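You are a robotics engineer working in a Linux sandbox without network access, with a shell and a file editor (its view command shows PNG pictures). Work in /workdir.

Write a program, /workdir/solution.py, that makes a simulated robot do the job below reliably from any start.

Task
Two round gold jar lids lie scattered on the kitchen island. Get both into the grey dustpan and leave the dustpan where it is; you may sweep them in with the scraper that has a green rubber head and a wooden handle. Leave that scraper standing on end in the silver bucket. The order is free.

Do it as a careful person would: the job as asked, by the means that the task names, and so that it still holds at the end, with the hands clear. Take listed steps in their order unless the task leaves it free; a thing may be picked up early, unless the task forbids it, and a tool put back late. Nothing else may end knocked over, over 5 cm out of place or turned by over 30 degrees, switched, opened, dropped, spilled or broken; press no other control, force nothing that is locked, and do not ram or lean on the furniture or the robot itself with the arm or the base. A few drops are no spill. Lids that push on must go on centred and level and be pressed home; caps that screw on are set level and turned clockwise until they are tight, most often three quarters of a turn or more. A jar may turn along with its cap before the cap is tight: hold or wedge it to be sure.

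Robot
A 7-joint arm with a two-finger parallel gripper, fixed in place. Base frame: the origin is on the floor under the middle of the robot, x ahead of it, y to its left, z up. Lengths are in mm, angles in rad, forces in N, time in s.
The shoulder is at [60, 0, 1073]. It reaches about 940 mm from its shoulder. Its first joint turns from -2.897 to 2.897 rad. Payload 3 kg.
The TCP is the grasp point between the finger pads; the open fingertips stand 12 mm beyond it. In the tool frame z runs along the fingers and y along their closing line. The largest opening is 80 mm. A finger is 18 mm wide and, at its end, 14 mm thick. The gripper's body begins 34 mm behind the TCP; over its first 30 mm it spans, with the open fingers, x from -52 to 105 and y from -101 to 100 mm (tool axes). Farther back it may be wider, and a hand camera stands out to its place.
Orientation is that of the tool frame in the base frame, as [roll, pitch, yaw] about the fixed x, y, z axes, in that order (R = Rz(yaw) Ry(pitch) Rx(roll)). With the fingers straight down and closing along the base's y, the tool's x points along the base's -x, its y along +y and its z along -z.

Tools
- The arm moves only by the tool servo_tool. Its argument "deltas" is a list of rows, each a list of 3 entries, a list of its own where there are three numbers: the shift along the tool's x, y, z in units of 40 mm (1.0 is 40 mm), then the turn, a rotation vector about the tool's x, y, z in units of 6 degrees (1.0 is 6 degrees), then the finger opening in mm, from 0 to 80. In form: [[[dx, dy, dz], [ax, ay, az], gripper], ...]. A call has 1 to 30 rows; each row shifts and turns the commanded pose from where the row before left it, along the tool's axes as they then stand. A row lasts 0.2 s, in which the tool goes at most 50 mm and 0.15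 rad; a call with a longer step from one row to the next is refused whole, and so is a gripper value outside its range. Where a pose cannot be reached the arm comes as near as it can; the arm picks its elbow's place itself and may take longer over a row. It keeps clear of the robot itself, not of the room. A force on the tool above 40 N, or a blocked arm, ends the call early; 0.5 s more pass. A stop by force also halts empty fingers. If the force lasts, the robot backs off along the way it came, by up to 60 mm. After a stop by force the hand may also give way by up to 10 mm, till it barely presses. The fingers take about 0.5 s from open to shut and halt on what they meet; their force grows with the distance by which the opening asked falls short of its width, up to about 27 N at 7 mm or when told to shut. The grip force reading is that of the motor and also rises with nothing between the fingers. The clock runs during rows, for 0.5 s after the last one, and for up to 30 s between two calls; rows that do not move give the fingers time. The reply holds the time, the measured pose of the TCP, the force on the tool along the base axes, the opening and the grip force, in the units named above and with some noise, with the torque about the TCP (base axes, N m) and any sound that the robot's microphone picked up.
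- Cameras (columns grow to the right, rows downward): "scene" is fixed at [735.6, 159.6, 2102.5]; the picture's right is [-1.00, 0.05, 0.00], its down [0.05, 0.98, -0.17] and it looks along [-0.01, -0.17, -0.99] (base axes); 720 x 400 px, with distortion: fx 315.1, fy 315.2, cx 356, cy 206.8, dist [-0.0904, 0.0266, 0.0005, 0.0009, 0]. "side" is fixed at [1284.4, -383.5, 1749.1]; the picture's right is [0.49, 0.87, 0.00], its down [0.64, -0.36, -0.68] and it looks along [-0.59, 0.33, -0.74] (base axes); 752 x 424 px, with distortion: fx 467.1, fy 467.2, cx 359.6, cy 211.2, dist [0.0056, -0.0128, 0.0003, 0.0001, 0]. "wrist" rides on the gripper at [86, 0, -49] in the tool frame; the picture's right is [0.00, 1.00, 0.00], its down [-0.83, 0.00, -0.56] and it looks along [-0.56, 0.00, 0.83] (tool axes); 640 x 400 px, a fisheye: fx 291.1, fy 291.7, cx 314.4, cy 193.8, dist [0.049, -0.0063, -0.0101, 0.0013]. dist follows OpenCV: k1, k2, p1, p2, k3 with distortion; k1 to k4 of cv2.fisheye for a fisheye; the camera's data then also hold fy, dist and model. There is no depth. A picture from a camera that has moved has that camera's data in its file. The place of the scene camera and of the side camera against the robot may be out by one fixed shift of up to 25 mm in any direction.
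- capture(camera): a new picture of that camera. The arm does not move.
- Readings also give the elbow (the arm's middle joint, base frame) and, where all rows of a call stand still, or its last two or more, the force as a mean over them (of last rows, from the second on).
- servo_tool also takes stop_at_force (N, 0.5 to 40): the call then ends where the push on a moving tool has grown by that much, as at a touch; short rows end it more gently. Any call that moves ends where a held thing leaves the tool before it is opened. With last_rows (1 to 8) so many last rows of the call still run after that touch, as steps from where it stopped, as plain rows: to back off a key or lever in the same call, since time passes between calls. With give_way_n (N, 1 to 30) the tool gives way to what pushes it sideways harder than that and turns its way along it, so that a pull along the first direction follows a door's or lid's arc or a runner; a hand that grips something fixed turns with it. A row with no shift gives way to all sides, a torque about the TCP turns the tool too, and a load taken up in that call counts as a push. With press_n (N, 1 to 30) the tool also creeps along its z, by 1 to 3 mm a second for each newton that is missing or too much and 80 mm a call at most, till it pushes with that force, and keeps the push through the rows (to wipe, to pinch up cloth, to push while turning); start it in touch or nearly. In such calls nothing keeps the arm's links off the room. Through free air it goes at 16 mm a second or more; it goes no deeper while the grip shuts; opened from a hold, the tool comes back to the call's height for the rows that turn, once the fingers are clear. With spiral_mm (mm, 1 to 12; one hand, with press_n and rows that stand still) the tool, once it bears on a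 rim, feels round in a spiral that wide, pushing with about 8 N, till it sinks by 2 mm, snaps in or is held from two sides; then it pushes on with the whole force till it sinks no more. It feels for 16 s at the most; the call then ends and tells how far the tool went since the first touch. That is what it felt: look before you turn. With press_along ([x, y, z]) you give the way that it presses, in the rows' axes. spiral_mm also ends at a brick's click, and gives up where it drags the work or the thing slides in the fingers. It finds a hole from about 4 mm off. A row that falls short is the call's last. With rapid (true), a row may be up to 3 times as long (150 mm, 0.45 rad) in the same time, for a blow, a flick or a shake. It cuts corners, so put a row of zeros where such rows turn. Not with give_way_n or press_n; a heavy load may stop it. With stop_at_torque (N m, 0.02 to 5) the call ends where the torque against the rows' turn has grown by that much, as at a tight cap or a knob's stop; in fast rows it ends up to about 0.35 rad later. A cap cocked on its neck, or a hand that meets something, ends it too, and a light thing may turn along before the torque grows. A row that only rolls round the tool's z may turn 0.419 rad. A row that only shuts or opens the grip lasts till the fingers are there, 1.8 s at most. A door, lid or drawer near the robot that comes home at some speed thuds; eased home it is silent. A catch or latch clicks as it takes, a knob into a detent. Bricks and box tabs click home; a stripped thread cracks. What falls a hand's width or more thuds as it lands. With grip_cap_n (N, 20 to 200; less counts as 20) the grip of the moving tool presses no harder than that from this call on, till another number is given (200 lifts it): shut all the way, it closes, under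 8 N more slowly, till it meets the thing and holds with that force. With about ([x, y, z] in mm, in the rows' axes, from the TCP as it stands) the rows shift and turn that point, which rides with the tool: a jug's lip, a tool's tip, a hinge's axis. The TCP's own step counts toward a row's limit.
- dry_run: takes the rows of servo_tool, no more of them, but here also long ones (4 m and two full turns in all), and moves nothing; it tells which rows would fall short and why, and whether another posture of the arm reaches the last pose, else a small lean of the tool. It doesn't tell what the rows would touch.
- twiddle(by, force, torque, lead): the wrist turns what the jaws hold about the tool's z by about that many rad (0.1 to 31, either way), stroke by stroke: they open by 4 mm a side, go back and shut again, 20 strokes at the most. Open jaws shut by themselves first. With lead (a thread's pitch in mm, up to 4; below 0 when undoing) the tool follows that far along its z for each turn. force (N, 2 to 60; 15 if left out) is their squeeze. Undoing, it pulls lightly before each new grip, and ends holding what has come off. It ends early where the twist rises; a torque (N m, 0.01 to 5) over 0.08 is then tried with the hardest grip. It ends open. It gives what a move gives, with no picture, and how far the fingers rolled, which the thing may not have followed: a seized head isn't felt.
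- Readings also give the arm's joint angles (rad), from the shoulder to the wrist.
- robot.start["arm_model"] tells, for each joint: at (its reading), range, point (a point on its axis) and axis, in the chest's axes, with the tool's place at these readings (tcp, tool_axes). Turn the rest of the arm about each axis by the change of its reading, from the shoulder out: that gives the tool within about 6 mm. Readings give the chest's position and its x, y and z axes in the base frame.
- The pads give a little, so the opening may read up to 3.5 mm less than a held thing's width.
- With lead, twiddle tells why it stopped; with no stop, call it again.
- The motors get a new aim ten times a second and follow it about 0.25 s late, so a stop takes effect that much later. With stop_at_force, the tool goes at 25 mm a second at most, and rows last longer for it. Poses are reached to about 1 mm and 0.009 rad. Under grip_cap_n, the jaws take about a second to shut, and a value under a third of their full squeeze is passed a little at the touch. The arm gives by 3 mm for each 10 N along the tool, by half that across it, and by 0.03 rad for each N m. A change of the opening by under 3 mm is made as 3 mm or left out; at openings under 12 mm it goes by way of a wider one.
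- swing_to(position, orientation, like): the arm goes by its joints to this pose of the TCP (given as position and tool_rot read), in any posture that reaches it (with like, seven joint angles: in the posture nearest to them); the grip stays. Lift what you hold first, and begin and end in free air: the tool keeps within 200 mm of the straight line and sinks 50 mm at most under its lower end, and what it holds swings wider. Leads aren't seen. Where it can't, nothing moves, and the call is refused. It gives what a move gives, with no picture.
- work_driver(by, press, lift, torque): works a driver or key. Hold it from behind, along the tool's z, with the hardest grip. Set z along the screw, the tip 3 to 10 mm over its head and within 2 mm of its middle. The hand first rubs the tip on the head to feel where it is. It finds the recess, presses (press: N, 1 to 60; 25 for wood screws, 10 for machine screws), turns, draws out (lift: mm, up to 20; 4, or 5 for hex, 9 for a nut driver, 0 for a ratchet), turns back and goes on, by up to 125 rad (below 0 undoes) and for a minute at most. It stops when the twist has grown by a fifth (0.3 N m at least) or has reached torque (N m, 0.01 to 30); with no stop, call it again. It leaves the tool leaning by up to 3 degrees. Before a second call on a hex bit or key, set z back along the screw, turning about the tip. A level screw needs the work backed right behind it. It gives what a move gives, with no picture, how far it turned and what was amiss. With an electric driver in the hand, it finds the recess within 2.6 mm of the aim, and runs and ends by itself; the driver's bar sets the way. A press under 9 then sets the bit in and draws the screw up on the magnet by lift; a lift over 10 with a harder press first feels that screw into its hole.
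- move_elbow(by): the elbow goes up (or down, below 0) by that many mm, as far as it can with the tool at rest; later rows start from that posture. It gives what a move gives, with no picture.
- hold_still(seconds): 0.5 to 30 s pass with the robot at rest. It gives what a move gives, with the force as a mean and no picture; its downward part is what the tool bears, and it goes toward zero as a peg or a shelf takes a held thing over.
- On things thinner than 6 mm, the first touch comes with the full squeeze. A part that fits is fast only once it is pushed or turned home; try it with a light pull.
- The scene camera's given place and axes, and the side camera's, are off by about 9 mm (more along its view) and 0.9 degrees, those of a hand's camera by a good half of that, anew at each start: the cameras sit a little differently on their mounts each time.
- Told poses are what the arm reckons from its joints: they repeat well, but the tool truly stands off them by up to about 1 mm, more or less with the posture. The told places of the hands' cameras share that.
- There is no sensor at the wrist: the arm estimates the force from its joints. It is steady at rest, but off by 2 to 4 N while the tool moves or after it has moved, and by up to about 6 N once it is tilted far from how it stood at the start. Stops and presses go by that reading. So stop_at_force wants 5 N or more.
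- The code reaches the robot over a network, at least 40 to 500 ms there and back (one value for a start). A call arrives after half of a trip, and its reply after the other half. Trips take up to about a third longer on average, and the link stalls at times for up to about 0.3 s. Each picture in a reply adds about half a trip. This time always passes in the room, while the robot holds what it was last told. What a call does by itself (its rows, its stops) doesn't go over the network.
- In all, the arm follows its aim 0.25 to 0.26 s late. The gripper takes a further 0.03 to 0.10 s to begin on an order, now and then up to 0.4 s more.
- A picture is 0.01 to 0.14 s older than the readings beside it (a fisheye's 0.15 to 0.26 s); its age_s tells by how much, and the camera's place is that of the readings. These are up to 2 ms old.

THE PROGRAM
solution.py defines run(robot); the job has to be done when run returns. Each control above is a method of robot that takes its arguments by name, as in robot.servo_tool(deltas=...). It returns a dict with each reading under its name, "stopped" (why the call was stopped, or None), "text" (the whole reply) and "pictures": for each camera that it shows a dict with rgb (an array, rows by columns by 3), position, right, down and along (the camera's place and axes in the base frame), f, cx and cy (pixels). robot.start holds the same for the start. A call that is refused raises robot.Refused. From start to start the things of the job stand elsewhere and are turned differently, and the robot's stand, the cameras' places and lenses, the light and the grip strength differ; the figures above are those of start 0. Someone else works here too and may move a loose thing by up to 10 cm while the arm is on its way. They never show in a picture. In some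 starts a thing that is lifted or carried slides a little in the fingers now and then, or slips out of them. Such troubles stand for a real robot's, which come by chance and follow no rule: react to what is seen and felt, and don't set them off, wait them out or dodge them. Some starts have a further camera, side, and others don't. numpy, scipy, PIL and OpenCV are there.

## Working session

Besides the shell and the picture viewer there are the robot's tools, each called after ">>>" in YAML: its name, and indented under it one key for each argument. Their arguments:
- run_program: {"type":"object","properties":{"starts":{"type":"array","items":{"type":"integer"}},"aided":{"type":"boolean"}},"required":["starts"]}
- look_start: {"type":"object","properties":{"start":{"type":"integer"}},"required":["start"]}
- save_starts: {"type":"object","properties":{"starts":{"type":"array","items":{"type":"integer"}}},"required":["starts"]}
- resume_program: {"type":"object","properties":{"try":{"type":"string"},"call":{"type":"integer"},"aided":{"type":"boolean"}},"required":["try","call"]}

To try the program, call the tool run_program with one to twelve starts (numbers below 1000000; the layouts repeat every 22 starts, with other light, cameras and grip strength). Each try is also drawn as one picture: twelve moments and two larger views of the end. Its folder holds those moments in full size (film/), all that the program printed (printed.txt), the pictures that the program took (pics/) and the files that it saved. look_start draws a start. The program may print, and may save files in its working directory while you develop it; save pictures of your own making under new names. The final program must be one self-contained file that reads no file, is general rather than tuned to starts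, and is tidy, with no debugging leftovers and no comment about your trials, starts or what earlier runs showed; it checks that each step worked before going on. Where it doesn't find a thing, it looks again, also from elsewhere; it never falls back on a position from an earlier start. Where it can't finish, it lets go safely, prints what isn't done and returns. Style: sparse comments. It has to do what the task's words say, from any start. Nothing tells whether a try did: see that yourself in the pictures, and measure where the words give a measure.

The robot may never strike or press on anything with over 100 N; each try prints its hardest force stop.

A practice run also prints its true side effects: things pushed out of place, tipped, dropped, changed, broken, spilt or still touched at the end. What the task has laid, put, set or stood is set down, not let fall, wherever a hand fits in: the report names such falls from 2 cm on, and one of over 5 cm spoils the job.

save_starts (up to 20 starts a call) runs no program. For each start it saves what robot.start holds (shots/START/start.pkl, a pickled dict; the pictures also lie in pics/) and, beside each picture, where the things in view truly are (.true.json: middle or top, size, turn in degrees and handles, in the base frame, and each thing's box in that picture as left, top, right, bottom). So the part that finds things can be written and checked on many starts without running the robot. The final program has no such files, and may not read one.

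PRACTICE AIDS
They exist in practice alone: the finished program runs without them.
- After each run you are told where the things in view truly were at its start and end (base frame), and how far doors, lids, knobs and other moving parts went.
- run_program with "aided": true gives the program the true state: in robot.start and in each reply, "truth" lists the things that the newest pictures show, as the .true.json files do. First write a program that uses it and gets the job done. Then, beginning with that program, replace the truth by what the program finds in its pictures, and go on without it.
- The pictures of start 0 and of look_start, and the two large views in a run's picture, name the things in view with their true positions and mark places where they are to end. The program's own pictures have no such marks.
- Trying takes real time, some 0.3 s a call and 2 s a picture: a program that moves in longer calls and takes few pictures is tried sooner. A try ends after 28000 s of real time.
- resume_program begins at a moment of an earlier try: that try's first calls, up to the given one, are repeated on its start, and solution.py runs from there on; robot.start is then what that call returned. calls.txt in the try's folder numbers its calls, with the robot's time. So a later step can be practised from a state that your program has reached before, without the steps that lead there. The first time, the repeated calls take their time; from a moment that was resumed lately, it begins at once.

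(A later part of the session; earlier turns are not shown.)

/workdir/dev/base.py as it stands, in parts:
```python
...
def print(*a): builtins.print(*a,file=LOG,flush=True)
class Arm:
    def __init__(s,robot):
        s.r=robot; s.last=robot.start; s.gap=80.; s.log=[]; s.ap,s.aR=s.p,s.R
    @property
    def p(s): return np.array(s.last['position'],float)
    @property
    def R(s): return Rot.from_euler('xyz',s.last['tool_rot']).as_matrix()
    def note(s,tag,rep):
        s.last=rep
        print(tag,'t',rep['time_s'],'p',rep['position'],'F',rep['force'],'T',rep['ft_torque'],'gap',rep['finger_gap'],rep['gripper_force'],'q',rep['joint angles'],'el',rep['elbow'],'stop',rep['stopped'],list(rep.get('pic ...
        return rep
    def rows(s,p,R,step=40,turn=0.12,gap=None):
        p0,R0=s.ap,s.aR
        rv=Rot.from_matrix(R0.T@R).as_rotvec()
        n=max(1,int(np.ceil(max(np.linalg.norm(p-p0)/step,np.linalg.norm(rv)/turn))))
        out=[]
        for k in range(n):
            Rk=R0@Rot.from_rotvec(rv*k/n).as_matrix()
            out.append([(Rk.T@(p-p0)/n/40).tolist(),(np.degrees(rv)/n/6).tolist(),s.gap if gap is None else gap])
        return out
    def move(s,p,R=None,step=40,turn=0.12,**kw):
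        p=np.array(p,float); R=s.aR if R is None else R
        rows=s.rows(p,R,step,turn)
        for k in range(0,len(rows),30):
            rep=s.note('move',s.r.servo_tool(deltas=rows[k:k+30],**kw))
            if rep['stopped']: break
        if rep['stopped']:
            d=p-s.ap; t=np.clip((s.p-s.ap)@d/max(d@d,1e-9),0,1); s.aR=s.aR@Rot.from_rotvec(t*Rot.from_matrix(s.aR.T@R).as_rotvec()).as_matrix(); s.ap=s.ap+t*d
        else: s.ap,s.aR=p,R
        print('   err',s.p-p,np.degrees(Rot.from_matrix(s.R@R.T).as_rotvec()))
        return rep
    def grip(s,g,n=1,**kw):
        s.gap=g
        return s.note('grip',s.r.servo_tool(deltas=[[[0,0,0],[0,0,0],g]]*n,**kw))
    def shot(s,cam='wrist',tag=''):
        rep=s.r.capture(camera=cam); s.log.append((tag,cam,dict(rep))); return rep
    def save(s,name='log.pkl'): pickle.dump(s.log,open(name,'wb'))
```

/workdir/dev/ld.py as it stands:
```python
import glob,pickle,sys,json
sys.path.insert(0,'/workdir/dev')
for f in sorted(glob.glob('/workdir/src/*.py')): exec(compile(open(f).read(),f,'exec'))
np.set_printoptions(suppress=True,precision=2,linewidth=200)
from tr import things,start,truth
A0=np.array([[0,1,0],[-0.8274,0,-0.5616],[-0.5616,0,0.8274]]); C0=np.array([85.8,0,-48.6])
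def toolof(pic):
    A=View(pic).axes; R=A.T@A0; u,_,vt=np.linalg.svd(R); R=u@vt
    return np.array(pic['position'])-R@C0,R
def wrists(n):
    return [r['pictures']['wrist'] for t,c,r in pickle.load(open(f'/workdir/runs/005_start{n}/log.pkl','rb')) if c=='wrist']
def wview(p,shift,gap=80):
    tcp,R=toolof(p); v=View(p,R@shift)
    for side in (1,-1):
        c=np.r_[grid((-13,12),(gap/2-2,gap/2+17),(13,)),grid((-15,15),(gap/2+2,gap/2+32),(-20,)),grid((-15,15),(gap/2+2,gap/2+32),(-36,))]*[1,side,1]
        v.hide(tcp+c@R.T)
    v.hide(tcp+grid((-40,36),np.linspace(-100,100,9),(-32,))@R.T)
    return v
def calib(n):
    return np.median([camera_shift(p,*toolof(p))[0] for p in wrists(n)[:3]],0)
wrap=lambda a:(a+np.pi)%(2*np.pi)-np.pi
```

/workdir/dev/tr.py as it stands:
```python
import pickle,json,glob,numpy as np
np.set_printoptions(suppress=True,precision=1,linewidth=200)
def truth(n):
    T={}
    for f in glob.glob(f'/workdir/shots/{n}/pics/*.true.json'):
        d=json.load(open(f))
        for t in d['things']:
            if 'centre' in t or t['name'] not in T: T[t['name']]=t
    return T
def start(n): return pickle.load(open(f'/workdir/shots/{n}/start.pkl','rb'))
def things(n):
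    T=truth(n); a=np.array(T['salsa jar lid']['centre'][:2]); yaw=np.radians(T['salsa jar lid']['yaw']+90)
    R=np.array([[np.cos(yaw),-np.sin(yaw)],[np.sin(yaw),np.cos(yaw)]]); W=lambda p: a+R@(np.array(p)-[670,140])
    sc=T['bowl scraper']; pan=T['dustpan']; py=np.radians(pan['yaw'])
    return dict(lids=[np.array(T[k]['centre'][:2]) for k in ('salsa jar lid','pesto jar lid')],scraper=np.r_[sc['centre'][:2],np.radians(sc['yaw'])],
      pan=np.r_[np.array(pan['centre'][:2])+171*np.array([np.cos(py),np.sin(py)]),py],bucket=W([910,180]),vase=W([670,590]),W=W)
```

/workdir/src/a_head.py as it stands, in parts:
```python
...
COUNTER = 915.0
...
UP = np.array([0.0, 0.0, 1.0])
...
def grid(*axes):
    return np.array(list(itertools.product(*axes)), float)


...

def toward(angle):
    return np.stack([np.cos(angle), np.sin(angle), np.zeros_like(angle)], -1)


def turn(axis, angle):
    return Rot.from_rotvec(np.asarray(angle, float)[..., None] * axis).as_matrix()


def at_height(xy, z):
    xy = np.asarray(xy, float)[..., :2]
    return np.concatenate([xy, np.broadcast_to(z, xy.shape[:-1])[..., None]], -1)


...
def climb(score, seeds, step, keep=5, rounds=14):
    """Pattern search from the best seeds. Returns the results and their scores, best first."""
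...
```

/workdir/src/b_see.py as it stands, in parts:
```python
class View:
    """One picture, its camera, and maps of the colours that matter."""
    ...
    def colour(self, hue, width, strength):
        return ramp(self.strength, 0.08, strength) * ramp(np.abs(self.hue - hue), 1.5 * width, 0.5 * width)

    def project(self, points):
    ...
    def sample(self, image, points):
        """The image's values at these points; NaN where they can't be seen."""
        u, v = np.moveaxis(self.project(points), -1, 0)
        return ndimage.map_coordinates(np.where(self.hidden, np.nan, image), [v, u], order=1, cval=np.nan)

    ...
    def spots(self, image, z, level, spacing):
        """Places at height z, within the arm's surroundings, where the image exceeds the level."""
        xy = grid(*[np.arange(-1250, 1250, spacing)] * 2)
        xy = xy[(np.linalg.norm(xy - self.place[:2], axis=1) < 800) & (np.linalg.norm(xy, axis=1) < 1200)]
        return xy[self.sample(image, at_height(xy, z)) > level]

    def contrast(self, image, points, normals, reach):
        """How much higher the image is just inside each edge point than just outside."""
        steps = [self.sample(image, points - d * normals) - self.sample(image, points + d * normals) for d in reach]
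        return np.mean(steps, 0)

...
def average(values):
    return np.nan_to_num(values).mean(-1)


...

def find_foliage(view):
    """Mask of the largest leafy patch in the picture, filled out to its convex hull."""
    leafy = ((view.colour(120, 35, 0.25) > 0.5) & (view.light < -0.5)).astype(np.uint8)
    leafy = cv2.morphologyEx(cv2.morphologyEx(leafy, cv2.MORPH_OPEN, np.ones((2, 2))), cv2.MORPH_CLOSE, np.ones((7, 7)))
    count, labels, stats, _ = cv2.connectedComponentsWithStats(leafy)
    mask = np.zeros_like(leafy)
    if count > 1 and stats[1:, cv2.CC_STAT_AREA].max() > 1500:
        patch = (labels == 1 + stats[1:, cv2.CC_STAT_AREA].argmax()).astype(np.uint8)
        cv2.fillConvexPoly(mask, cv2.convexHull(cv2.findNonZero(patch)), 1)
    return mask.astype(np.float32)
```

View /workdir/dev/m1.png

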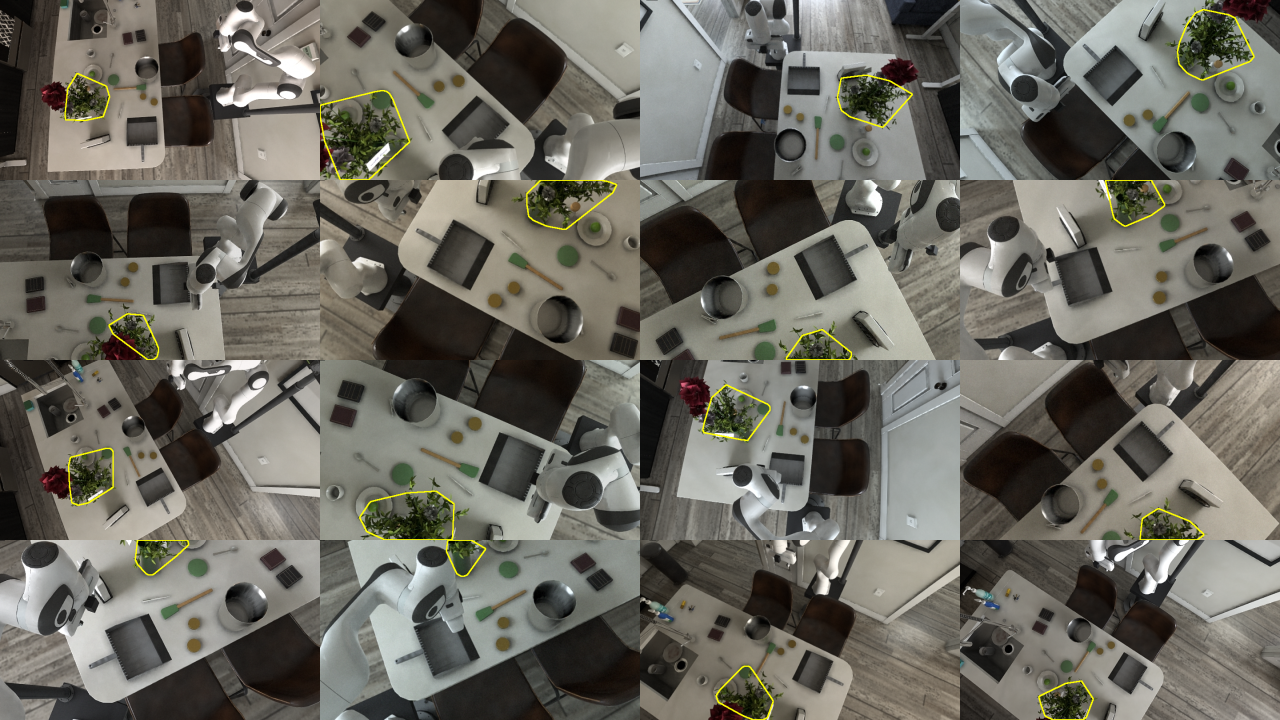

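```bash
cd /workdir; cat > dev/t4.py <<'E'
from ld import *
ax=np.arange(-260,261,8.); zs=np.arange(1000,1561,10.)
G=grid(ax,ax,zs); hit=np.zeros(len(G)); seen=np.zeros(len(G))
def add(v,W,k):
    global hit,seen
    M=np.c_[W([1,0])-W([0,0]),W([0,1])-W([0,0])]
    P=np.c_[W([670,590])+G[:,:2]@M.T,G[:,2]]
    leafy=((v.colour(115,35,0.25)>0.5)&(v.light<0.2)).astype(np.uint8)
    leafy=cv2.dilate(cv2.morphologyEx(leafy,cv2.MORPH_OPEN,np.ones((2,2))),np.ones((k,k))).astype(np.float32)
    s=v.sample(leafy,P); ok=np.isfinite(s)&((P-v.place)@v.axes[2]>50); seen+=ok; hit+=ok&(s>0.5)
for n in (0,1,3,6,7,8,13,17):
    sh=calib(n)
    for p in wrists(n): add(wview(p,sh),things(n)['W'],9)
for n in range(40):
    for c in ('side','scene'): add(View(start(n)['pictures'][c]),things(n)['W'],11)
F=(hit/np.maximum(seen,1)).reshape(len(ax),len(ax),len(zs)); np.save('dev/plant.npy',F)
for th in (0.6,0.75):
  print('thr',th)
  for z in range(1080,1500,30):
    k=int((z-1000)/10); X,Y=np.meshgrid(ax,ax,indexing='ij'); m=F[:,:,k]>th; r=np.hypot(X,Y); a=(np.degrees(np.arctan2(Y,X))+15)%360//30
    print(z,[int(r[m&(a==j)].max(initial=0)) for j in range(12)])
ims=[cv2.resize((F[:,:,int((z-1000)/10)].T[::-1]*255).astype(np.uint8),(264,264),interpolation=cv2.INTER_NEAREST) for z in (1100,1130,1160,1190,1220,1250,1290,1340)]
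cv2.imwrite('dev/m1.png',cv2.applyColorMap(np.vstack([np.hstack(ims[:4]),np.hstack(ims[4:])]),cv2.COLORMAP_JET))
E
python dev/t4.py
```

```text
thr 0.6
1080 [84, 92, 222, 260, 280, 209, 86, 105, 114, 116, 88, 87]
1110 [94, 113, 220, 252, 272, 215, 127, 114, 131, 127, 106, 96]
1140 [94, 148, 216, 210, 248, 209, 144, 135, 139, 134, 121, 113]
1170 [119, 175, 200, 193, 229, 204, 152, 164, 169, 152, 146, 130]
1200 [144, 192, 198, 191, 212, 181, 150, 158, 176, 166, 162, 141]
1230 [167, 191, 164, 191, 181, 181, 144, 121, 159, 174, 173, 141]
1260 [177, 174, 131, 181, 165, 164, 140, 129, 146, 182, 188, 141]
1290 [181, 162, 129, 156, 147, 147, 127, 124, 139, 180, 192, 152]
1320 [165, 136, 113, 132, 116, 90, 101, 116, 136, 152, 184, 156]
1350 [157, 106, 94, 134, 48, 28, 36, 98, 105, 160, 167, 156]
1380 [144, 103, 28, 0, 12, 16, 20, 12, 98, 133, 124, 141]
1410 [119, 12, 5, 0, 0, 0, 0, 0, 5, 76, 124, 134]
1440 [0, 0, 0, 0, 0, 0, 0, 0, 0, 0, 90, 96]
1470 [0, 0, 0, 0, 0, 0, 0, 0, 0, 0, 0, 0]
thr 0.75
1080 [61, 56, 156, 215, 215, 141, 61, 79, 91, 100, 70, 55]
1110 [78, 68, 159, 193, 199, 175, 94, 90, 109, 116, 80, 80]
1140 [78, 124, 182, 172, 213, 181, 119, 125, 124, 124, 103, 96]
1170 [94, 153, 183, 177, 202, 176, 144, 158, 164, 141, 121, 114]
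1200 [134, 181, 192, 167, 184, 165, 142, 135, 169, 157, 136, 135]
1230 [160, 184, 130, 174, 162, 164, 134, 113, 154, 164, 166, 130]
1260 [174, 162, 124, 160, 153, 153, 127, 121, 136, 181, 180, 129]
1290 [166, 146, 118, 133, 135, 130, 111, 116, 108, 144, 174, 136]
1320 [156, 129, 87, 76, 45, 45, 60, 105, 101, 134, 152, 136]
1350 [148, 103, 50, 36, 12, 16, 20, 90, 94, 92, 101, 136]
1380 [134, 12, 5, 0, 0, 12, 0, 0, 63, 78, 87, 131]
1410 [0, 0, 0, 0, 0, 0, 0, 0, 0, 0, 85, 119]
1440 [0, 0, 0, 0, 0, 0, 0, 0, 0, 0, 0, 0]
1470 [0, 0, 0, 0, 0, 0, 0, 0, 0, 0, 0, 0]
```

View /workdir/dev/m1.png

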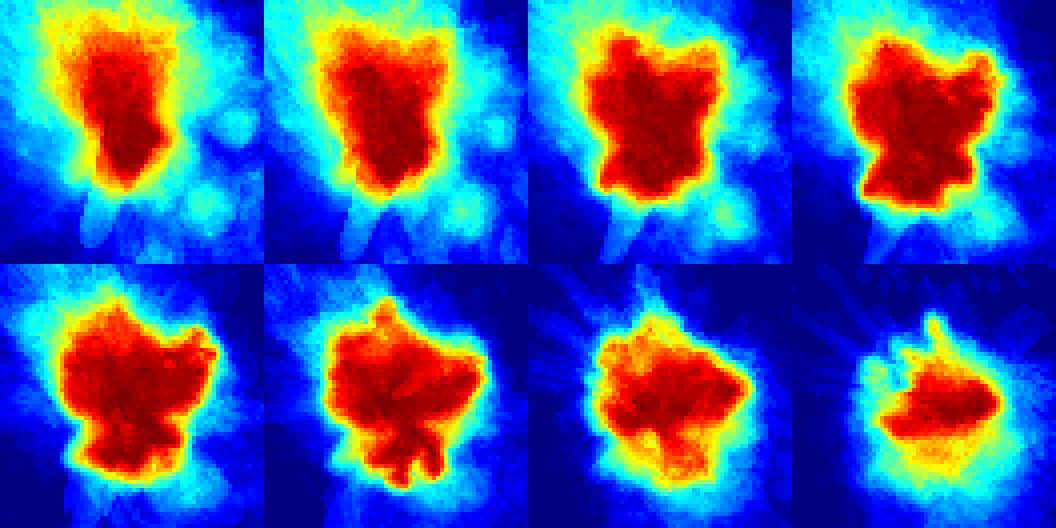

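```bash
cd /workdir; python - <<'E'
import re
s=open('src/b_see.py').read()
s=s[:s.index('def find_foliage')]
s+='''def find_vase(view):
    """The middle of the green vase that holds the bouquet, or None."""
    green = view.colour(125, 35, 0.3) * (view.light < -0.4)
    angle = np.r_[np.linspace(-1.1, 1.1, 6), np.repeat([-np.pi / 2, np.pi / 2], 4)]
    height = np.r_[np.full(6, 3), np.tile([50, 85, 120, 155], 2)]

    def score(places):
        away = view.place[:2] - places
        normals = toward(np.arctan2(away[:, 1:], away[:, :1]) + angle)
        points = at_height(places, COUNTER)[:, None] + 46 * normals + height[:, None] * UP
        steps = view.contrast(green, points, normals, (6, 16))
        return np.minimum(average(steps[:, :6]), average(steps[:, 6:])) / 2 + average(steps) / 2

    seeds = view.spots(green, COUNTER + 20, 0.5, 10)
    if not len(seeds):
        return None
    places, scores = climb(score, seeds, np.array([5, 5]))
    return np.r_[places[0], scores[0]]


'''
open('src/b_see.py','w').write(s)
E
cat > src/c_arm.py <<'E'
def tool_rot(yaw, tilt):
    """The hand camera faces along yaw and the fingers lean that way by tilt, which lowers the camera."""
    return turn(UP, yaw) @ turn(np.array([0, -1, 0]), tilt) @ np.diag([-1.0, 1, -1])


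def finger_points(gap):
    side = np.array([[x, gap / 2 + y, z] for x in (-9, 9) for y, z in ((0, 12), (14, 12), (0, -5), (16, -5), (26, -20))])
    return np.r_[side, side * [1, -1, 1]]


PALM = np.r_[grid((-35, 0, 35), np.linspace(-102, 102, 11), (-36, -68, -100)), grid((-52,), (-40, 0, 40), (-42, -70, -100)),
             grid((55, 80, 103), (-25, 0, 25), (-52, -88)), grid((70,), (-25, 25), (-42,))]


class Chain:
    """The arm's kinematics, for many postures at once."""

    def __init__(self, start):
        model = start["arm_model"]
        frame, origin = np.array(start["chest axes"]), np.array(start["chest position"])
        self.at, self.limits = np.array(model["at"]), np.array(model["range"]).T
        self.points = origin + np.vstack([model["point"], model["tcp"]]) @ frame
        self.axes = np.array(model["axis"]) @ frame
        self.axes /= np.linalg.norm(self.axes, axis=1, keepdims=True)
        self.tool = Rot.from_matrix((np.array(model["tool_axes"]) @ frame).T).as_matrix()
        self.shoulder = self.points[1]

    def forward(self, q):
        R, shift = np.tile(np.eye(3), (len(q), 1, 1)), 0
        points, axes = [], []
        for point, axis, angle in zip(self.points, self.axes, (q - self.at).T[..., None, None]):
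            points.append(R @ point + shift)
            axes.append(R @ axis)
            K = np.cross(np.eye(3), axis)
            R = R @ (np.eye(3) + np.sin(angle) * K + (1 - np.cos(angle)) * (K @ K))
            shift = points[-1] - R @ point
        return R @ self.points[7] + shift, R @ self.tool, np.stack(points, 1), np.stack(axes, 1)

    def bearing(self, p):
        return np.arctan2(p[..., 1] - self.shoulder[1], p[..., 0] - self.shoulder[0])

    def solve(self, p, R, q=None):
        """Elbow-up postures for the poses, followed from q if given, and whether they reach them."""
        steps = 12 if q is not None else 24
        if q is None:
            q = np.tile([0, 0.3, 0, 1.7, 0, 1.0, 0], (len(p), 1))
            q[:, 0] = self.bearing(p)
            middle = self.limits[:, 6].mean()
            q[:, 6] = middle + wrap(q[:, 0] - np.arctan2(-R[:, 0, 1], R[:, 1, 1]) - middle)
        q = np.broadcast_to(q, (len(p), 7))
        for k in range(steps):
            tcp, now, points, axes = self.forward(q)
            error = np.c_[(p - tcp) / 400, Rot.from_matrix(R @ now.transpose(0, 2, 1)).as_rotvec()]
            J = np.concatenate([np.cross(axes, tcp[:, None] - points) / 400, axes], 2)
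            pull = -q * (np.arange(7) == 2) * (0.5 if k < steps - 6 else 0)
            rest = error - np.einsum("nji,nj->ni", J, pull)
            step = pull + (J @ np.linalg.solve(J.transpose(0, 2, 1) @ J + 1e-3 * np.eye(6), rest[..., None]))[..., 0]
            q = np.clip(q + step / np.maximum(1, 2 * np.abs(step).max(1, keepdims=True)), *self.limits)
        return q, np.linalg.norm(error, axis=1) < 0.002

    def links(self, q):
        """Middles and radii of balls that cover the arm; the first five are those round the elbow."""
        tcp, R, points, axes = self.forward(q)
        elbow, wrist, along, side = points[:, 3], points[:, 5], axes[:, 4], axes[:, 5]
        balls = [(self.shoulder + 240 * axes[:, 2], 60), (elbow + 55 * axes[:, 3], 62), (elbow - 55 * axes[:, 3], 62)]
        balls += [(wrist - d * along, 60) for d in (340, 280, 220)]
        balls += [(wrist - d * along + 80 * side, 38) for d in (165, 110, 60)]
        balls += [(wrist + d * side, 52) for d in (0, 40, 80)]
        balls += [(tcp - d * R[..., 2], 48) for d in (130, 170, 210, 240)]
        return np.stack([b[0] for b in balls], 1), np.array([b[1] for b in balls])


E
python - <<'E'
s=open('/workdir/src/a_head.py').read()
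s=s.replace('''def toward(''','''def wrap(angle):
    return (angle + np.pi) % (2 * np.pi) - np.pi


def toward(''')
open('/workdir/src/a_head.py','w').write(s)
E
cat > dev/t5.py <<'E'
from ld import *
s=start(1); ch=Chain(s); q=np.array([[0,0,0,1.57,0,1.57,0.]]); t,R,P,A=ch.forward(q); print(t,P[0],A[0],sep='\n')
ims=[]
for n,c in ((1,'scene'),(13,'scene'),(4,'side'),(7,'side'),(19,'side'),(3,'scene')):
    s=start(n); ch=Chain(s); p=s['pictures'][c]; v=View(p); q=np.array([s['joint angles']]); B,r=ch.links(q); t,R,_,_=ch.forward(q)
    im=cv2.resize(p['rgb'][...,::-1],None,fx=2,fy=2)
    for b,rr in zip(B[0],r):
        u=v.project(b); rad=np.linalg.norm(v.project(b+rr*v.axes[0])-u); cv2.circle(im,tuple((2*u).astype(int)),int(2*rad),(0,255,255),1)
    for u in v.project(t[0]+np.r_[PALM,finger_points(80)]@R[0].T): cv2.circle(im,tuple((2*u).astype(int)),1,(0,0,255),-1)
    u=(2*v.project(B[0,9])).astype(int); pad=cv2.copyMakeBorder(im,900,900,900,900,0); ims.append(cv2.resize(pad[u[1]+600:u[1]+1200,u[0]+600:u[0]+1200],(420,420),interpolation=cv2.INTER_AREA))
cv2.imwrite('dev/m1.png',np.vstack([np.hstack(ims[:3]),np.hstack(ims[3:])]))
for n in (0,1,3,6,7,17):
    sh=calib(n); print(n,[ (lambda x: None if x is None else (int(x[0]-things(n)['vase'][0]),int(x[1]-things(n)['vase'][1]),float(round(x[2],2))))(find_vase(wview(p,sh))) for p in wrists(n)])
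E
python dev/t5.py
```

```text
[[ 615.     0.  1264.9]]
[[  60.2    0.1 1073. ]
 [  60.2    0.1 1073. ]
 [  60.2    0.1 1389. ]
 [ 142.7    0.1 1389. ]
 [ 526.6    0.1 1471.8]
 [ 526.6    0.1 1471.8]
 [ 614.8    0.1 1364.9]]
[[ 0.  0.  1.]
 [ 0.  1.  0.]
 [-0. -0.  1.]
 [ 0.  1.  0.]
 [ 1. -0.  0.]
 [ 0.  1.  0.]
 [ 0. -0. -1.]]
0 [(-693, -1033, 0.02), (-359, -149, 0.25), (0, 0, 0.37), (0, 0, 0.4), (-352, -145, 0.19), (-352, -145, 0.19), (-371, -144, 0.23), (-3, -4, 0.75), (-357, -147, 0.34)]
1 [None, (0, -8, 0.81), (0, -8, 0.81), (4, -7, 0.66), (0, -2, 0.55), (51, -248, 0.21), (-5, -9, 0.36), (227, -114, 0.21), (2, 8, 0.48)]
3 [None, (1, 0, 0.78), (1, 0, 0.79), (1, -1, 0.74), (-6, 3, 0.42), (141, -365, 0.2), (-2, -1, 0.28), (212, -119, 0.21), (3, -8, 0.38)]
6 [None, (1, -2, 0.76), (0, -1, 0.74), (1, -1, 0.76), (-3, -1, 0.51), None, (-2, -2, 0.23), (255, -20, 0.33), (0, 2, 0.44)]
7 [(110, -240, 0.0), (0, -11, 0.79), (0, -10, 0.78), (0, -10, 0.79), (-11, -9, 0.42), (140, -250, 0.02), (-6, -13, 0.28), (124, -207, 0.25), (-2, 8, 0.33)]
17 [(-353, -135, 0.19), (-10, 1, 0.32), (-9, 9, 0.54), (-6, 10, 0.56), (-120, -204, 0.21), (-120, -205, 0.21), (-371, -144, 0.23), (-2, -3, 0.68), (-355, -147, 0.31)]
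```

View /workdir/dev/m1.png

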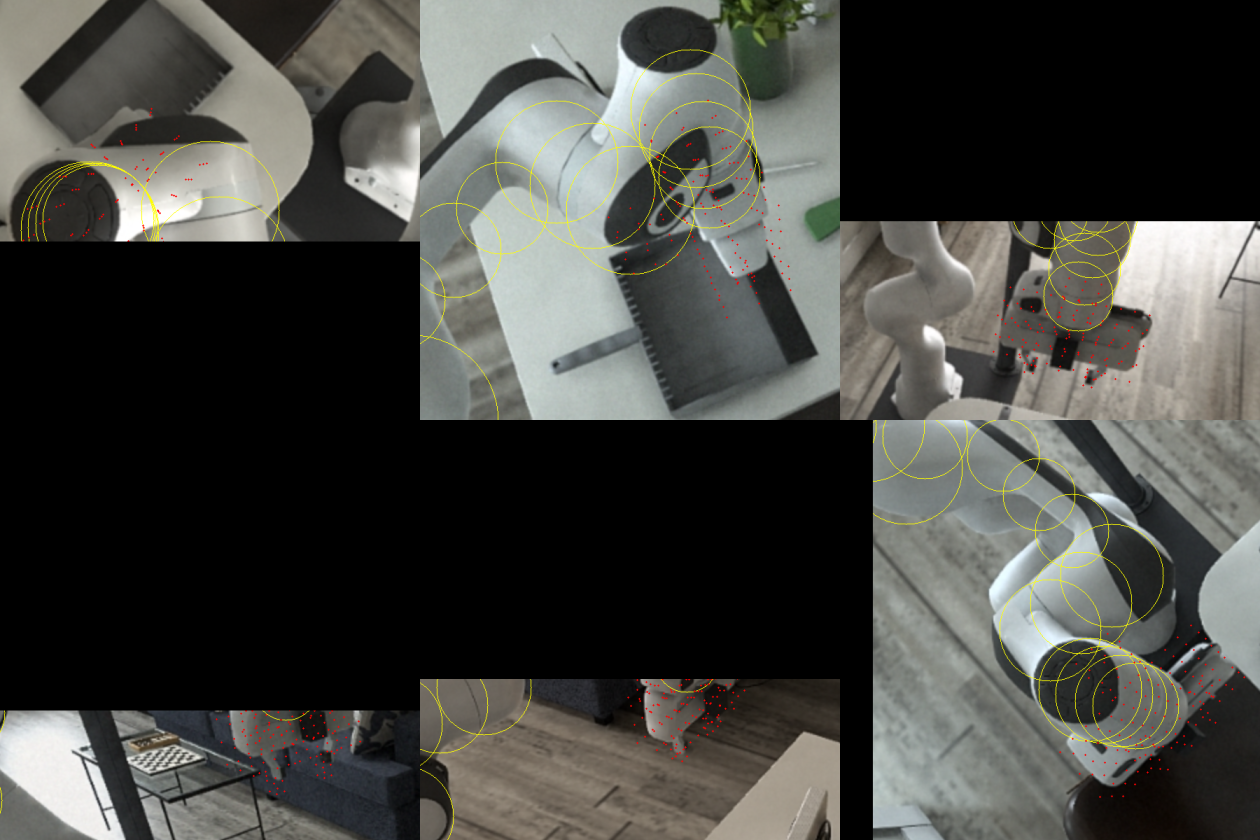

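```bash
cd /workdir; cat > src/b_see.py <<'E'
class View:
    """One hand-camera picture, its camera, and maps of the colours that matter."""

    def __init__(self, picture, shift=0):
        u, _, vt = np.linalg.svd(np.array([picture[k] for k in ("right", "down", "along")], float))
        self.axes = u @ vt
        self.place = np.array(picture["position"], float) + shift
        self.focal = np.array([picture["f"], picture.get("fy", picture["f"])])
        self.centre = np.array([picture["cx"], picture["cy"]])
        self.dist = np.array(picture.get("dist", np.zeros(5)), float)
        self.fisheye = picture.get("model") == "fisheye"

        rgb = cv2.GaussianBlur(np.asarray(picture["rgb"], np.float32), (0, 0), 0.8) + 4
        rows, cols = np.indices(rgb.shape[:2])
        self.hidden = self.fisheye & (np.hypot(cols - self.centre[0], rows - self.centre[1]) > 312)
        grey, peak = rgb.mean(2), rgb.max(2)
        plain = rgb[(grey >= np.percentile(grey, 55)) & (peak <= max(245, np.percentile(peak, 80)))]
        log = np.log(rgb / np.median(plain / plain[:, 1:2], 0))
        red, yellow = log[..., 0] - log[..., 1], log[..., 1] - log[..., 2]
        self.light = log[..., 1] - np.log(np.median(plain[:, 1]))
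        self.strength, self.hue = np.hypot(red, yellow), np.degrees(np.arctan2(yellow, red))
        self.gold = self.colour(78, 15, 0.5)
        self.wood = self.colour(58, 20, 0.35)
        self.green = self.colour(135, 25, 0.35)

    def colour(self, hue, width, strength):
        return ramp(self.strength, 0.08, strength) * ramp(np.abs(self.hue - hue), 1.5 * width, 0.5 * width)

    def clutter(self):
        """1 where the picture shows something else than bare counter."""
        grey = np.uint8(255 * ramp(self.light, -2, 1))
        detail = np.abs(grey.astype(float) - cv2.medianBlur(grey, 21)) * 3 / 255
        return np.max([ramp(detail, 0.08, 0.18), ramp(self.strength, 0.13, 0.25), ramp(self.light, -0.7, -1)], 0)

    def project(self, points):
        x, y, z = np.moveaxis((points - self.place) @ self.axes.T, -1, 0)
        if self.fisheye:
            r = np.hypot(x, y) + 1e-9
            t = np.minimum(np.arctan2(r, z), 1.4)
            gain = t * np.polyval([*self.dist[3::-1], 1], t * t) / r
        else:
            z = np.maximum(z, 1)
            gain = np.polyval([*self.dist[1::-1], 1], np.minimum((x * x + y * y) / z ** 2, 2.5)) / z
        return np.stack([x * gain, y * gain], -1) * self.focal + self.centre

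    def sample(self, image, points):
        """The image's values at these points; NaN where they can't be seen."""
        u, v = np.moveaxis(self.project(points), -1, 0)
        return ndimage.map_coordinates(np.where(self.hidden, np.nan, image), [v, u], order=1, cval=np.nan)

    def paint(self, canvas, corners, value):
        hull = cv2.convexHull(np.int32(16 * self.project(corners)))
        return cv2.fillConvexPoly(canvas, hull, value, shift=4)

    def hide(self, corners):
        self.hidden = self.hidden | (self.paint(np.zeros(self.hidden.shape, np.uint8), corners, 1) > 0)

    def spots(self, image, z, level, spacing):
        """Places at height z where the image exceeds the level."""
        xy = grid(*[np.arange(-800, 800, spacing)] * 2) + self.place[:2]
        xy = xy[np.linalg.norm(xy, axis=1) < 1300]
        return xy[self.sample(image, at_height(xy, z)) > level]

    def contrast(self, image, points, normals, reach):
        """How much higher the image is just inside each edge point than just outside."""
        steps = [self.sample(image, points - d * normals) - self.sample(image, points + d * normals) for d in reach]
        return np.mean(steps, 0)

    def outline(self, image, poses, rows, reach):
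        """Contrast along the silhouette of an upright-sided thing. Rows: x, y, normal's angle, height."""
        points = from_local(at_height(rows, 0), poses)
        normals = toward(poses[:, 2:3] + rows[:, 2])
        points[..., 2] += np.where(((self.place - points) * normals).sum(-1) > 0, 1, rows[:, 3])
        return self.contrast(image, points, normals, reach)


def edge(start, end, count):
    """Outline rows from start to end, each (x, y, height), with the outside on the right; mirrored in y."""
    x, y, z = np.linspace(start, end, count).T
    angle = np.full(count, np.arctan2(start[0] - end[0], end[1] - start[1]))
    return np.r_[np.c_[x, y, angle, z], np.c_[x, -y, -angle, z]]


HEAD_EDGE = np.r_[edge((132, 26, 8), (62, 19, 8), 5), edge((140, 6, 8), (140, 18, 8), 2), edge((57, 15, 8), (57, 13, 8), 1)]
HANDLE_EDGE = np.r_[edge((45, 8.5, 8), (-132, 8.5, 8), 8), edge((-140, 3, 8), (-140, 2, 8), 1)]
PAN_FRONT = edge((0, 10, 2), (0, PAN_HALF - 8, 2), 6)
PAN_SIDES = np.r_[edge((-8, PAN_HALF, 4), (-PAN_SLOPE, PAN_HALF, PAN_WALL), 6),
                  edge((-175, PAN_HALF, PAN_WALL), (-200, PAN_HALF, PAN_WALL), 2)]
PAN_BACK = edge((-PAN_DEPTH, PAN_HALF - 12, PAN_WALL), (-PAN_DEPTH, 35, PAN_WALL), 3)
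LIP_BACK = edge((-LIP, 95, 2), (-LIP, 10, 2), 4)
HEAD_SOLID = np.array([[x, side * y, z] for x, y, h in ((57, 18.5, 4), (133, 26.5, 4), (140, 21, 2.5))
                       for side in (-1, 1) for z in (-h, h)])
HANDLE_SOLID = grid((-SCRAPER_HALF, NECK), (-8.5, 8.5), (-4, 4))


def average(values):
    return np.nan_to_num(values).mean(-1)


def camera_shift(picture, tcp, R):
    """Where the hand camera truly sits against its told place (tool axes), judged by the open fingers."""
    view = View(picture)
    marks = np.array([[9, 49.5, z, 0, -1, 0] for z in (-3, 0, 3, 6, 9)] + [[x, 49.5, -5, 0, 0, 1] for x in (-7, -4, -1, 2, 5, 7)]
                     + [[9, 54.5, z, 0, 1, 0] for z in (-2, 2, 6, 9)] + [[9, y, 11, 0, 0, 1] for y in (43, 46, 48, 51, 53)])
    marks = np.r_[marks, marks * [1, -1, 1, 1, -1, 1]]
    on_dark_pad = np.tile(np.arange(20) < 11, 2)

    def score(shifts):
        steps = view.contrast(view.light, tcp + (marks[:, :3] - shifts[:, None]) @ R.T, marks[:, 3:] @ R.T, (0.5, 1.2))
        return average(np.tanh(2 * np.where(on_dark_pad, -steps * -1, np.abs(steps))))

    return climb(score, grid(*[np.arange(-15, 15.1, 1.5)] * 3), (0.7, 0.7, 0.7))[0]


def find_lids(view):
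    """A list of (x, y, radius) with their scores."""
    around = toward(np.linspace(0, 2 * np.pi, 24, endpoint=False))

    def score(lids):
        points = at_height(lids, COUNTER + 2)[:, None] + around * lids[:, 2, None, None]
        points[..., 2] += np.where(((view.place - points) * around).sum(-1) > 0, 0, LID_HEIGHT - 2)
        return average(view.contrast(view.gold, points, around, (1.5, 4, 9))) * (np.abs(lids[:, 2] - 29) < 6)

    found = []
    seeds = view.spots(view.gold, COUNTER + 8, 0.5, 6)
    while len(found) < 4:
        lid, value = climb(score, np.c_[seeds, np.full(len(seeds), 29)], (4, 4, 2), keep=2)
        if value < 0.4:
            break
        found.append((lid, value))
        seeds = seeds[np.linalg.norm(seeds - lid[:2], axis=1) > 42]
    return found


def find_scraper(view):
    """The lying scraper's middle and the direction of its head, and a score."""
    def middle(heads):
        return heads - 100 * toward(heads[..., 2])

    def score(heads):
        head = average(view.outline(view.green, middle(heads), HEAD_EDGE, (1.5, 4, 10)))
        handle = average(view.outline(view.wood, middle(heads), HANDLE_EDGE, (1.5, 4, 8)))
        return (head + handle) / 4 + np.minimum(head, handle) / 2

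    seeds = with_turns(view.spots(view.green * (view.light > -1.6), COUNTER + 8, 0.6, 12), 90)
    seeds = seeds[view.sample(view.wood, at_height(middle(seeds), COUNTER + 8)) > 0.3]
    head, value = climb(score, seeds, (5, 5, 0.03))
    return middle(head), value


def find_pan(view, near=None):
    """The middle of the lip's front edge and the direction of the mouth, and a score."""
    def score(poses):
        parts = [average(np.tanh(view.outline(-view.light, poses, rows, (2, 5, 12)) / level))
                 for rows, level in ((PAN_FRONT, 0.8), (PAN_SIDES, 0.5), (PAN_BACK, 0.5), (LIP_BACK, 0.4))]
        return np.dot([0.35, 0.3, 0.1, 0.25], parts) - (0 if near is None else apart(poses, near) / 2000)

    seeds = with_turns(view.spots(-view.light, COUNTER + 2, 0.6, 14), 45)
    seeds += LIP / 2 * toward(seeds[:, 2])
    if near is not None:
        seeds = np.r_[seeds[(apart(seeds, near) < 150) & (np.cos(seeds[:, 2] - near[2]) > 0.7)], [near]]
    for x, y, brighter in ((20, 0, 0.5), (-80, 0, 0.1), (20, 70, 0.5), (20, -70, 0.5)):
        lip, beside = view.sample(view.light, from_local(np.array([[-LIP / 2, y, 2], [x, y, 2]]), seeds)).T
        seeds = seeds[~(beside - lip < brighter)]
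    return climb(score, seeds, (6, 6, 0.05))


def find_bucket(view, near=None):
    """The bucket's middle, from the circle of its rim, and a score."""
    around = toward(np.linspace(0, 2 * np.pi, 48, endpoint=False))

    def score(places):
        rim = at_height(places, RIM_Z)[:, None] + (RIM_R - 1.5) * around
        across = np.abs(view.contrast(view.light, rim, around, (3,)))
        along = np.abs(view.contrast(view.light, rim, np.cross(UP, around), (3,)))
        return average((across - along) / (across + along + 0.12)) - (0 if near is None else apart(places, near) / 2000)

    seeds = view.spots(view.light, RIM_Z, -np.inf, 6) if near is None else near + grid(*[np.arange(-130, 130, 4)] * 2)
    return climb(score, seeds, (3, 3), keep=12)


def find_vase(view):
    """The middle of the green vase that holds the bouquet, and a score."""
    green = view.colour(125, 35, 0.3) * (view.light < -0.4)
    angle = np.r_[np.linspace(-1.1, 1.1, 6), np.repeat([-np.pi / 2, np.pi / 2], 4)]
    height = np.r_[np.full(6, 3), np.tile([50, 85, 120, 155], 2)]

    def score(places):
        away = view.place[:2] - places
        normals = toward(np.arctan2(away[:, 1:], away[:, :1]) + angle)
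        points = at_height(places, COUNTER)[:, None] + 46 * normals + height[:, None] * UP
        steps = view.contrast(green, points, normals, (6, 16))
        return np.minimum(average(steps[:, :6]), average(steps[:, 6:])) / 2 + average(steps) / 2

    return climb(score, view.spots(green, COUNTER + 20, 0.5, 10), (5, 5))


def in_hand(points, hold):
    """Scraper points in tool axes; hold = (x, z, angle about y) of the scraper's middle."""
    return points @ turn(ACROSS, hold[2]).T + [hold[0], 0, hold[1]]


def find_held(view, tcp, R, hold):
    """How the scraper lies between the fingers, which it may have slid through and pivoted in."""
    gain = [np.where(view.hidden, 0, weight * (2 * image - 1)) for weight, image in ((3, view.wood), (1, view.green))]

    def moved(slide, rise, pivot):
        x, _, z = turn(ACROSS, pivot) @ (in_hand(np.array([slide, 0, rise]), hold) - PINCH) + PINCH
        return np.array([x, z, hold[2] + pivot])

    def match(change):
        canvas = np.zeros(view.hidden.shape, np.uint8)
        for value, solid in ((1, HANDLE_SOLID), (2, HEAD_SOLID)):
            view.paint(canvas, tcp + in_hand(solid, moved(*change)) @ R.T, value)
        return gain[0][canvas == 1].sum() + gain[1][canvas == 2].sum() - 15 * change[1] ** 2

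    seeds = grid(np.arange(-24, 25, 6), (-2, 2), np.arange(-0.25, 1.1, 0.07))
    change, value = climb(lambda changes: np.array([match(c) for c in changes]), seeds, (3, 1.5, 0.04), keep=3, rounds=8)
    return moved(*change), value


def find_standing(views, bucket):
    """The head of a scraper that stands on the bucket's floor and leans on its rim, and a score."""
    def axis(poses):
        foot = at_height(bucket + poses[:, :2], FLOOR_Z)
        up = at_height(bucket, RIM_Z) + (RIM_R - 8) * toward(poses[:, 2]) - foot
        return foot, up / np.linalg.norm(up, axis=1, keepdims=True)

    def score(poses):
        foot, up = axis(poses)
        head = foot[:, None] + np.linspace(208, 272, 5)[:, None] * up[:, None]
        values = []
        for view in views:
            side = np.cross(head - view.place, up[:, None])
            side *= 40 / np.linalg.norm(side, axis=-1, keepdims=True)
            beside = np.fmin(view.sample(view.green, head + side), view.sample(view.green, head - side))
            values.append(average(view.sample(view.green, head) - np.nan_to_num(beside)))
        return np.sort(values, 0)[-2:].min(0) * (apart(poses, (0, 0)) < FLOOR_R - 6)

    pose, value = climb(score, with_turns(grid(*[np.arange(-60, 61, 15)] * 2), 48), (8, 8, 0.07))
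    foot, up = axis(pose[None])
    return (foot + 240 * up)[0], value


E
sed -i 's/-steps \* -1/steps/' src/b_see.py
cat > src/a_head.py <<'E'
"""Puts the two jar lids into the dustpan and stands the scraper in the bucket.

Lengths are in mm and angles in rad, in the robot's base frame unless noted.
"""
import time

import cv2
import numpy as np
from scipy import ndimage
from scipy.sparse.csgraph import dijkstra
from scipy.spatial import ConvexHull
from scipy.spatial.transform import Rotation as Rot

COUNTER = 915.0
STOOL_TOP = 1085.0
LID_HEIGHT = 15.0
SCRAPER_HALF, SCRAPER_THICK, NECK = 140.0, 9.0, 57.0
RIM_Z, RIM_R, FLOOR_Z, FLOOR_R = COUNTER + 170, 90.0, COUNTER + 4, 76.0
PAN_HALF, PAN_DEPTH, PAN_WALL, PAN_SLOPE, PAN_FLOOR, LIP = 121.0, 213.0, 58.0, 151.0, 3.0, 45.0
PLANT_Z, PLANT_R = (1085.0, 1190.0), (60.0, 190.0)
OPEN = 80.0
PINCH = np.array([0.0, 0.0, 8.0])  # where the pads meet a flat thing, in tool axes
UP, ACROSS = np.array([0.0, 0.0, 1.0]), np.array([0.0, 1.0, 0.0])


class Failed(Exception):
    """A step did not work out; the job may try it again."""


def grid(*axes):
    return np.stack(np.meshgrid(*axes, indexing="ij"), -1).reshape(-1, len(axes)).astype(float)


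def with_turns(xy, count):
    return np.c_[xy.repeat(count, 0), np.tile(np.arange(count) * 2 * np.pi / count, len(xy))]


def ramp(x, low, high):
    return np.clip((x - low) / (high - low), 0, 1)


def wrap(angle):
    return (angle + np.pi) % (2 * np.pi) - np.pi


def toward(angle):
    return np.stack([np.cos(angle), np.sin(angle), np.zeros_like(angle)], -1)


def turn(axis, angle):
    angle, K = np.asarray(angle, float)[..., None, None], np.cross(np.eye(3), axis)
    return np.eye(3) + np.sin(angle) * K + (1 - np.cos(angle)) * (K @ K)


def apart(a, b):
    """Distance as seen from above."""
    return np.linalg.norm(np.asarray(a)[..., :2] - np.asarray(b)[..., :2], axis=-1)


def at_height(xy, z):
    xy = np.asarray(xy, float)[..., :2]
    return np.concatenate([xy, np.broadcast_to(z, xy.shape[:-1])[..., None]], -1)


def placed(points, p, R):
    """Points of a frame, for each of its poses."""
    return p[..., None, :] + points @ np.swapaxes(R, -1, -2)


def from_local(points, poses):
    """Points of a thing, for each pose (x, y, yaw) of it on the counter."""
    return placed(points, at_height(poses, COUNTER), turn(UP, poses[..., 2]))


def to_local(points, pose):
    return (points - at_height(pose, COUNTER)) @ turn(UP, pose[2])


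def climb(score, seeds, step, keep=5, rounds=14):
    """Pattern search from the best seeds. Returns the best point and its score."""
    if not len(seeds):
        return np.zeros(len(step)), -np.inf
    first = np.concatenate([score(seeds[k:k + 3000]) for k in range(0, len(seeds), 3000)])
    x = seeds[np.argsort(-first)[:keep]]
    moves = grid(*[(0, -1, 1)] * len(step)) * step
    for k in range(rounds):
        trial = x[:, None] + moves * 0.75 ** k
        value = score(trial.reshape(-1, len(step))).reshape(len(x), -1)
        x, best = trial[np.arange(len(x)), value.argmax(1)], value.max(1)
    return x[best.argmax()], best.max()


E
python - <<'E'
s=open('/workdir/src/c_arm.py').read()
s=s.replace("turn(np.array([0, -1, 0]), tilt)","turn(-ACROSS, tilt)")
s=s.replace("grid((70,), (-25, 25), (-42,))]","grid((70,), (-25, 25), (-42,)), grid((-25, 25), (-95, 95), (-130,))]")
s=s.replace("(130, 170, 210, 240)","(130, 170, 210, 250)")
s=s.replace("""(q - self.at).T[..., None, None]):""","(q - self.at).T):")
s=s.replace("""            K = np.cross(np.eye(3), axis)
            R = R @ (np.eye(3) + np.sin(angle) * K + (1 - np.cos(angle)) * (K @ K))
""","            R = R @ turn(axis, angle)\n")
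s=s.replace('''        steps = 12 if q is not None else 24
''','''        steps = 24 if q is None else 14
''')
s+='''class Arm:
    """The robot's moves and readings."""

    def __init__(self, robot):
        self.robot, self.opening, self.load = robot, OPEN, None
        self.read(robot.start)
        self.shifts = [camera_shift(robot.start["pictures"]["wrist"], self.p, self.R)] if self.gap > OPEN - 1 else []

    def read(self, reply):
        self.p, self.q = np.array(reply["position"], float), np.array(reply["joint angles"], float)
        self.R = Rot.from_euler("xyz", reply["tool_rot"]).as_matrix()
        self.gap, self.stopped = reply["finger_gap"], reply["stopped"]

    def check_load(self):
        if self.load is not None and (self.gap < 6 or "left the" in str(self.stopped)):
            self.load = None
            raise Failed("it slipped out of the fingers")

    def line(self, p, R=None, step=20.0, force=None):
        """A straight move, which ends at a push of that force if one is given. Returns whether it was stopped."""
        R = self.R if R is None else R
        start, shift, twist = self.R, p - self.p, Rot.from_matrix(self.R.T @ R).as_rotvec()
        count = int(max(np.linalg.norm(shift) / step, np.linalg.norm(twist) / 0.05)) + 1
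        rows = [[(shift @ start @ Rot.from_rotvec(twist * k / count).as_matrix() / count / 40).tolist(),
                 (np.degrees(twist) / count / 6).tolist(), self.opening] for k in range(count)]
        for k in range(0, count, 30):
            self.read(self.robot.servo_tool(deltas=rows[k:k + 30], **({"stop_at_force": force} if force else {})))
            self.check_load()
            if self.stopped:
                return True
        return False

    def reach(self, p, R=None, tolerance=4.0):
        """A slow straight move that must arrive without meeting anything."""
        for force in (6, 10):
            self.line(p, R, 5, force)
            if np.linalg.norm(self.p - p) < tolerance:
                return
        raise Failed("the hand was held up on its way")

    def touch(self, p):
        """Creeps toward p until the hand or its load meets something. Returns whether it did."""
        return self.line(p, step=1.5, force=5)

    def swing(self, p, R, q):
        self.read(self.robot.swing_to(position=p.tolist(), orientation=Rot.from_matrix(R).as_euler("xyz").tolist(), like=q.tolist()))
        self.check_load()
        if np.linalg.norm(self.p - p) > 12:
            raise Failed("the arm was stopped on its way")

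    def grip(self, opening):
        self.opening = float(min(opening, OPEN))
        self.read(self.robot.servo_tool(deltas=[[[0, 0, 0], [0, 0, 0], self.opening]] * 3))

    def look(self, hide_load=True):
        time.sleep(0.4)
        picture = self.robot.capture(camera="wrist")["pictures"]["wrist"]
        if self.gap > OPEN - 1 and len(self.shifts) < 5:
            self.shifts.append(camera_shift(picture, self.p, self.R))
        view = View(picture, self.R @ np.median(self.shifts, 0))
        finger = np.r_[grid((-12, 11), (-1, 17), (13,)), grid((-14, 14), (2, 32), (-20, -36))] + self.gap / 2 * ACROSS
        parts = [finger, finger * [1, -1, 1], grid((-40, 36), np.linspace(-100, 100, 9), (-32,))]
        for part in parts + ([self.load] if hide_load and self.load is not None else []):
            view.hide(placed(part, self.p, self.R))
        return view


'''
open('/workdir/src/c_arm.py','w').write(s)
E
cat > src/d_plan.py <<'E'
def outside(*beyond):
    """Distance from a solid, given how far a point lies beyond each of its faces."""
    return np.sqrt(sum(np.maximum(b, 0) ** 2 for b in beyond)) + np.minimum(np.max(beyond, 0), 0)


def crowding(room, scale=12.0):
    """Cost of the spare distances along the last axis; infinite where one is used up."""
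    return np.where(room < 0, np.inf, 2 * np.exp(-np.maximum(room, 0) / scale)).sum(-1)


def scraper_width(along):
    return np.where(along < NECK, 17, np.interp(along, (NECK, 133), (37, 53)))


def tip_depth(tilt):
    """How far the fingertips reach below the TCP."""
    return 12 * np.cos(tilt) + 8 * np.abs(np.sin(tilt))


SCRAPER_POINTS = np.array([[x, side * scraper_width(x) / 2, 0] for x in np.linspace(-140, 140, 15) for side in (-1, 1)])


class World:
    """What is known of the things on the counter."""
    CELL, SPAN = 5, 1200

    def __init__(self):
        self.lids = []
        self.scraper = self.head = self.pan = self.bucket = self.vase = None
        self.cells = np.zeros((2 * self.SPAN // self.CELL,) * 2)

    def map_clutter(self, views):
        points = at_height(grid(*[np.arange(-self.SPAN, self.SPAN, self.CELL)] * 2), COUNTER + 4)
        least = np.fmin.reduce([view.sample(ndimage.maximum_filter(view.clutter(), 3), points) for view in views])
        cells = np.nan_to_num(least, nan=0.5).reshape(self.cells.shape)
        if self.scraper is not None:
            cells[self.from_scraper(points).reshape(cells.shape) < 18] = 0
        self.cells = ndimage.gaussian_filter(ndimage.maximum_filter(cells, 3), 1.5)

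    def clutter(self, points):
        i, j = np.moveaxis(np.clip((points[..., :2] + self.SPAN) / self.CELL + 0.5, 0, len(self.cells) - 1).astype(int), -1, 0)
        return self.cells[i, j]

    def overhang(self, points):
        """How far points lie outside the part of the counter that the standing things span."""
        corners = [at_height(place, 0) + FLOOR_R * toward(np.arange(8) * np.pi / 4) for place in (self.bucket, self.vase) if place is not None]
        corners += [from_local(grid((0, -PAN_DEPTH), (-PAN_HALF, PAN_HALF), (0,)), self.pan)] if self.pan is not None else []
        if len(corners) < 2:
            return np.zeros(points.shape[:-1])
        sides = ConvexHull(np.concatenate(corners)[:, :2]).equations
        return np.maximum((points[..., :2] @ sides[:, :2].T + sides[:, 2]).max(-1), 0)

    def in_pan(self, lid):
        x, y, _ = to_local(at_height(lid, COUNTER), self.pan)
        return -PAN_DEPTH < x < -LIP - lid[2] + 6 and abs(y) < PAN_HALF

    def from_scraper(self, points):
        x, y, z = np.moveaxis(to_local(points, self.scraper), -1, 0)
        head = outside(NECK - x, x - SCRAPER_HALF, np.abs(y) - scraper_width(np.maximum(x, NECK)) / 2, z - SCRAPER_THICK)
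        return np.minimum(head, outside(np.abs(x) - SCRAPER_HALF, np.abs(y) - 8.5, z - SCRAPER_THICK))

    def room(self, points, radius=0.0, scraper=True):
        """For each set of points (last but one axis), the spare distance to each thing."""
        z = points[..., 2]
        gaps = [np.full(z.shape, 500.0)]
        gaps += [outside(apart(points, lid) - lid[2], z - COUNTER - LID_HEIGHT - PAN_FLOOR) - 4 for lid in self.lids]
        if scraper and self.scraper is not None:
            gaps.append(self.from_scraper(points) - 4)
        if self.head is not None:
            gaps.append(np.linalg.norm(points - self.head, axis=-1) - 60)
        if self.bucket is not None:
            gaps.append(outside(apart(points, self.bucket) - np.interp(z, (COUNTER, RIM_Z), (FLOOR_R, RIM_R)), z - RIM_Z) - 8)
        if self.vase is not None:
            r = apart(points, self.vase)
            (low, high), (stem, crown) = PLANT_Z, PLANT_R
            under = ((r - stem) * (high - low) - (z - low) * (crown - stem)) / np.hypot(high - low, crown - stem)
            gaps.append(np.minimum(r - stem, np.maximum(under, r - crown)) - 10)
        if self.pan is not None:
            x, y, h = np.moveaxis(to_local(points, self.pan), -1, 0)
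            sides = outside(np.abs(np.abs(y) - PAN_HALF - 6) - 10, x, -PAN_DEPTH - x, h - PAN_WALL * ramp(-x, 0, PAN_SLOPE))
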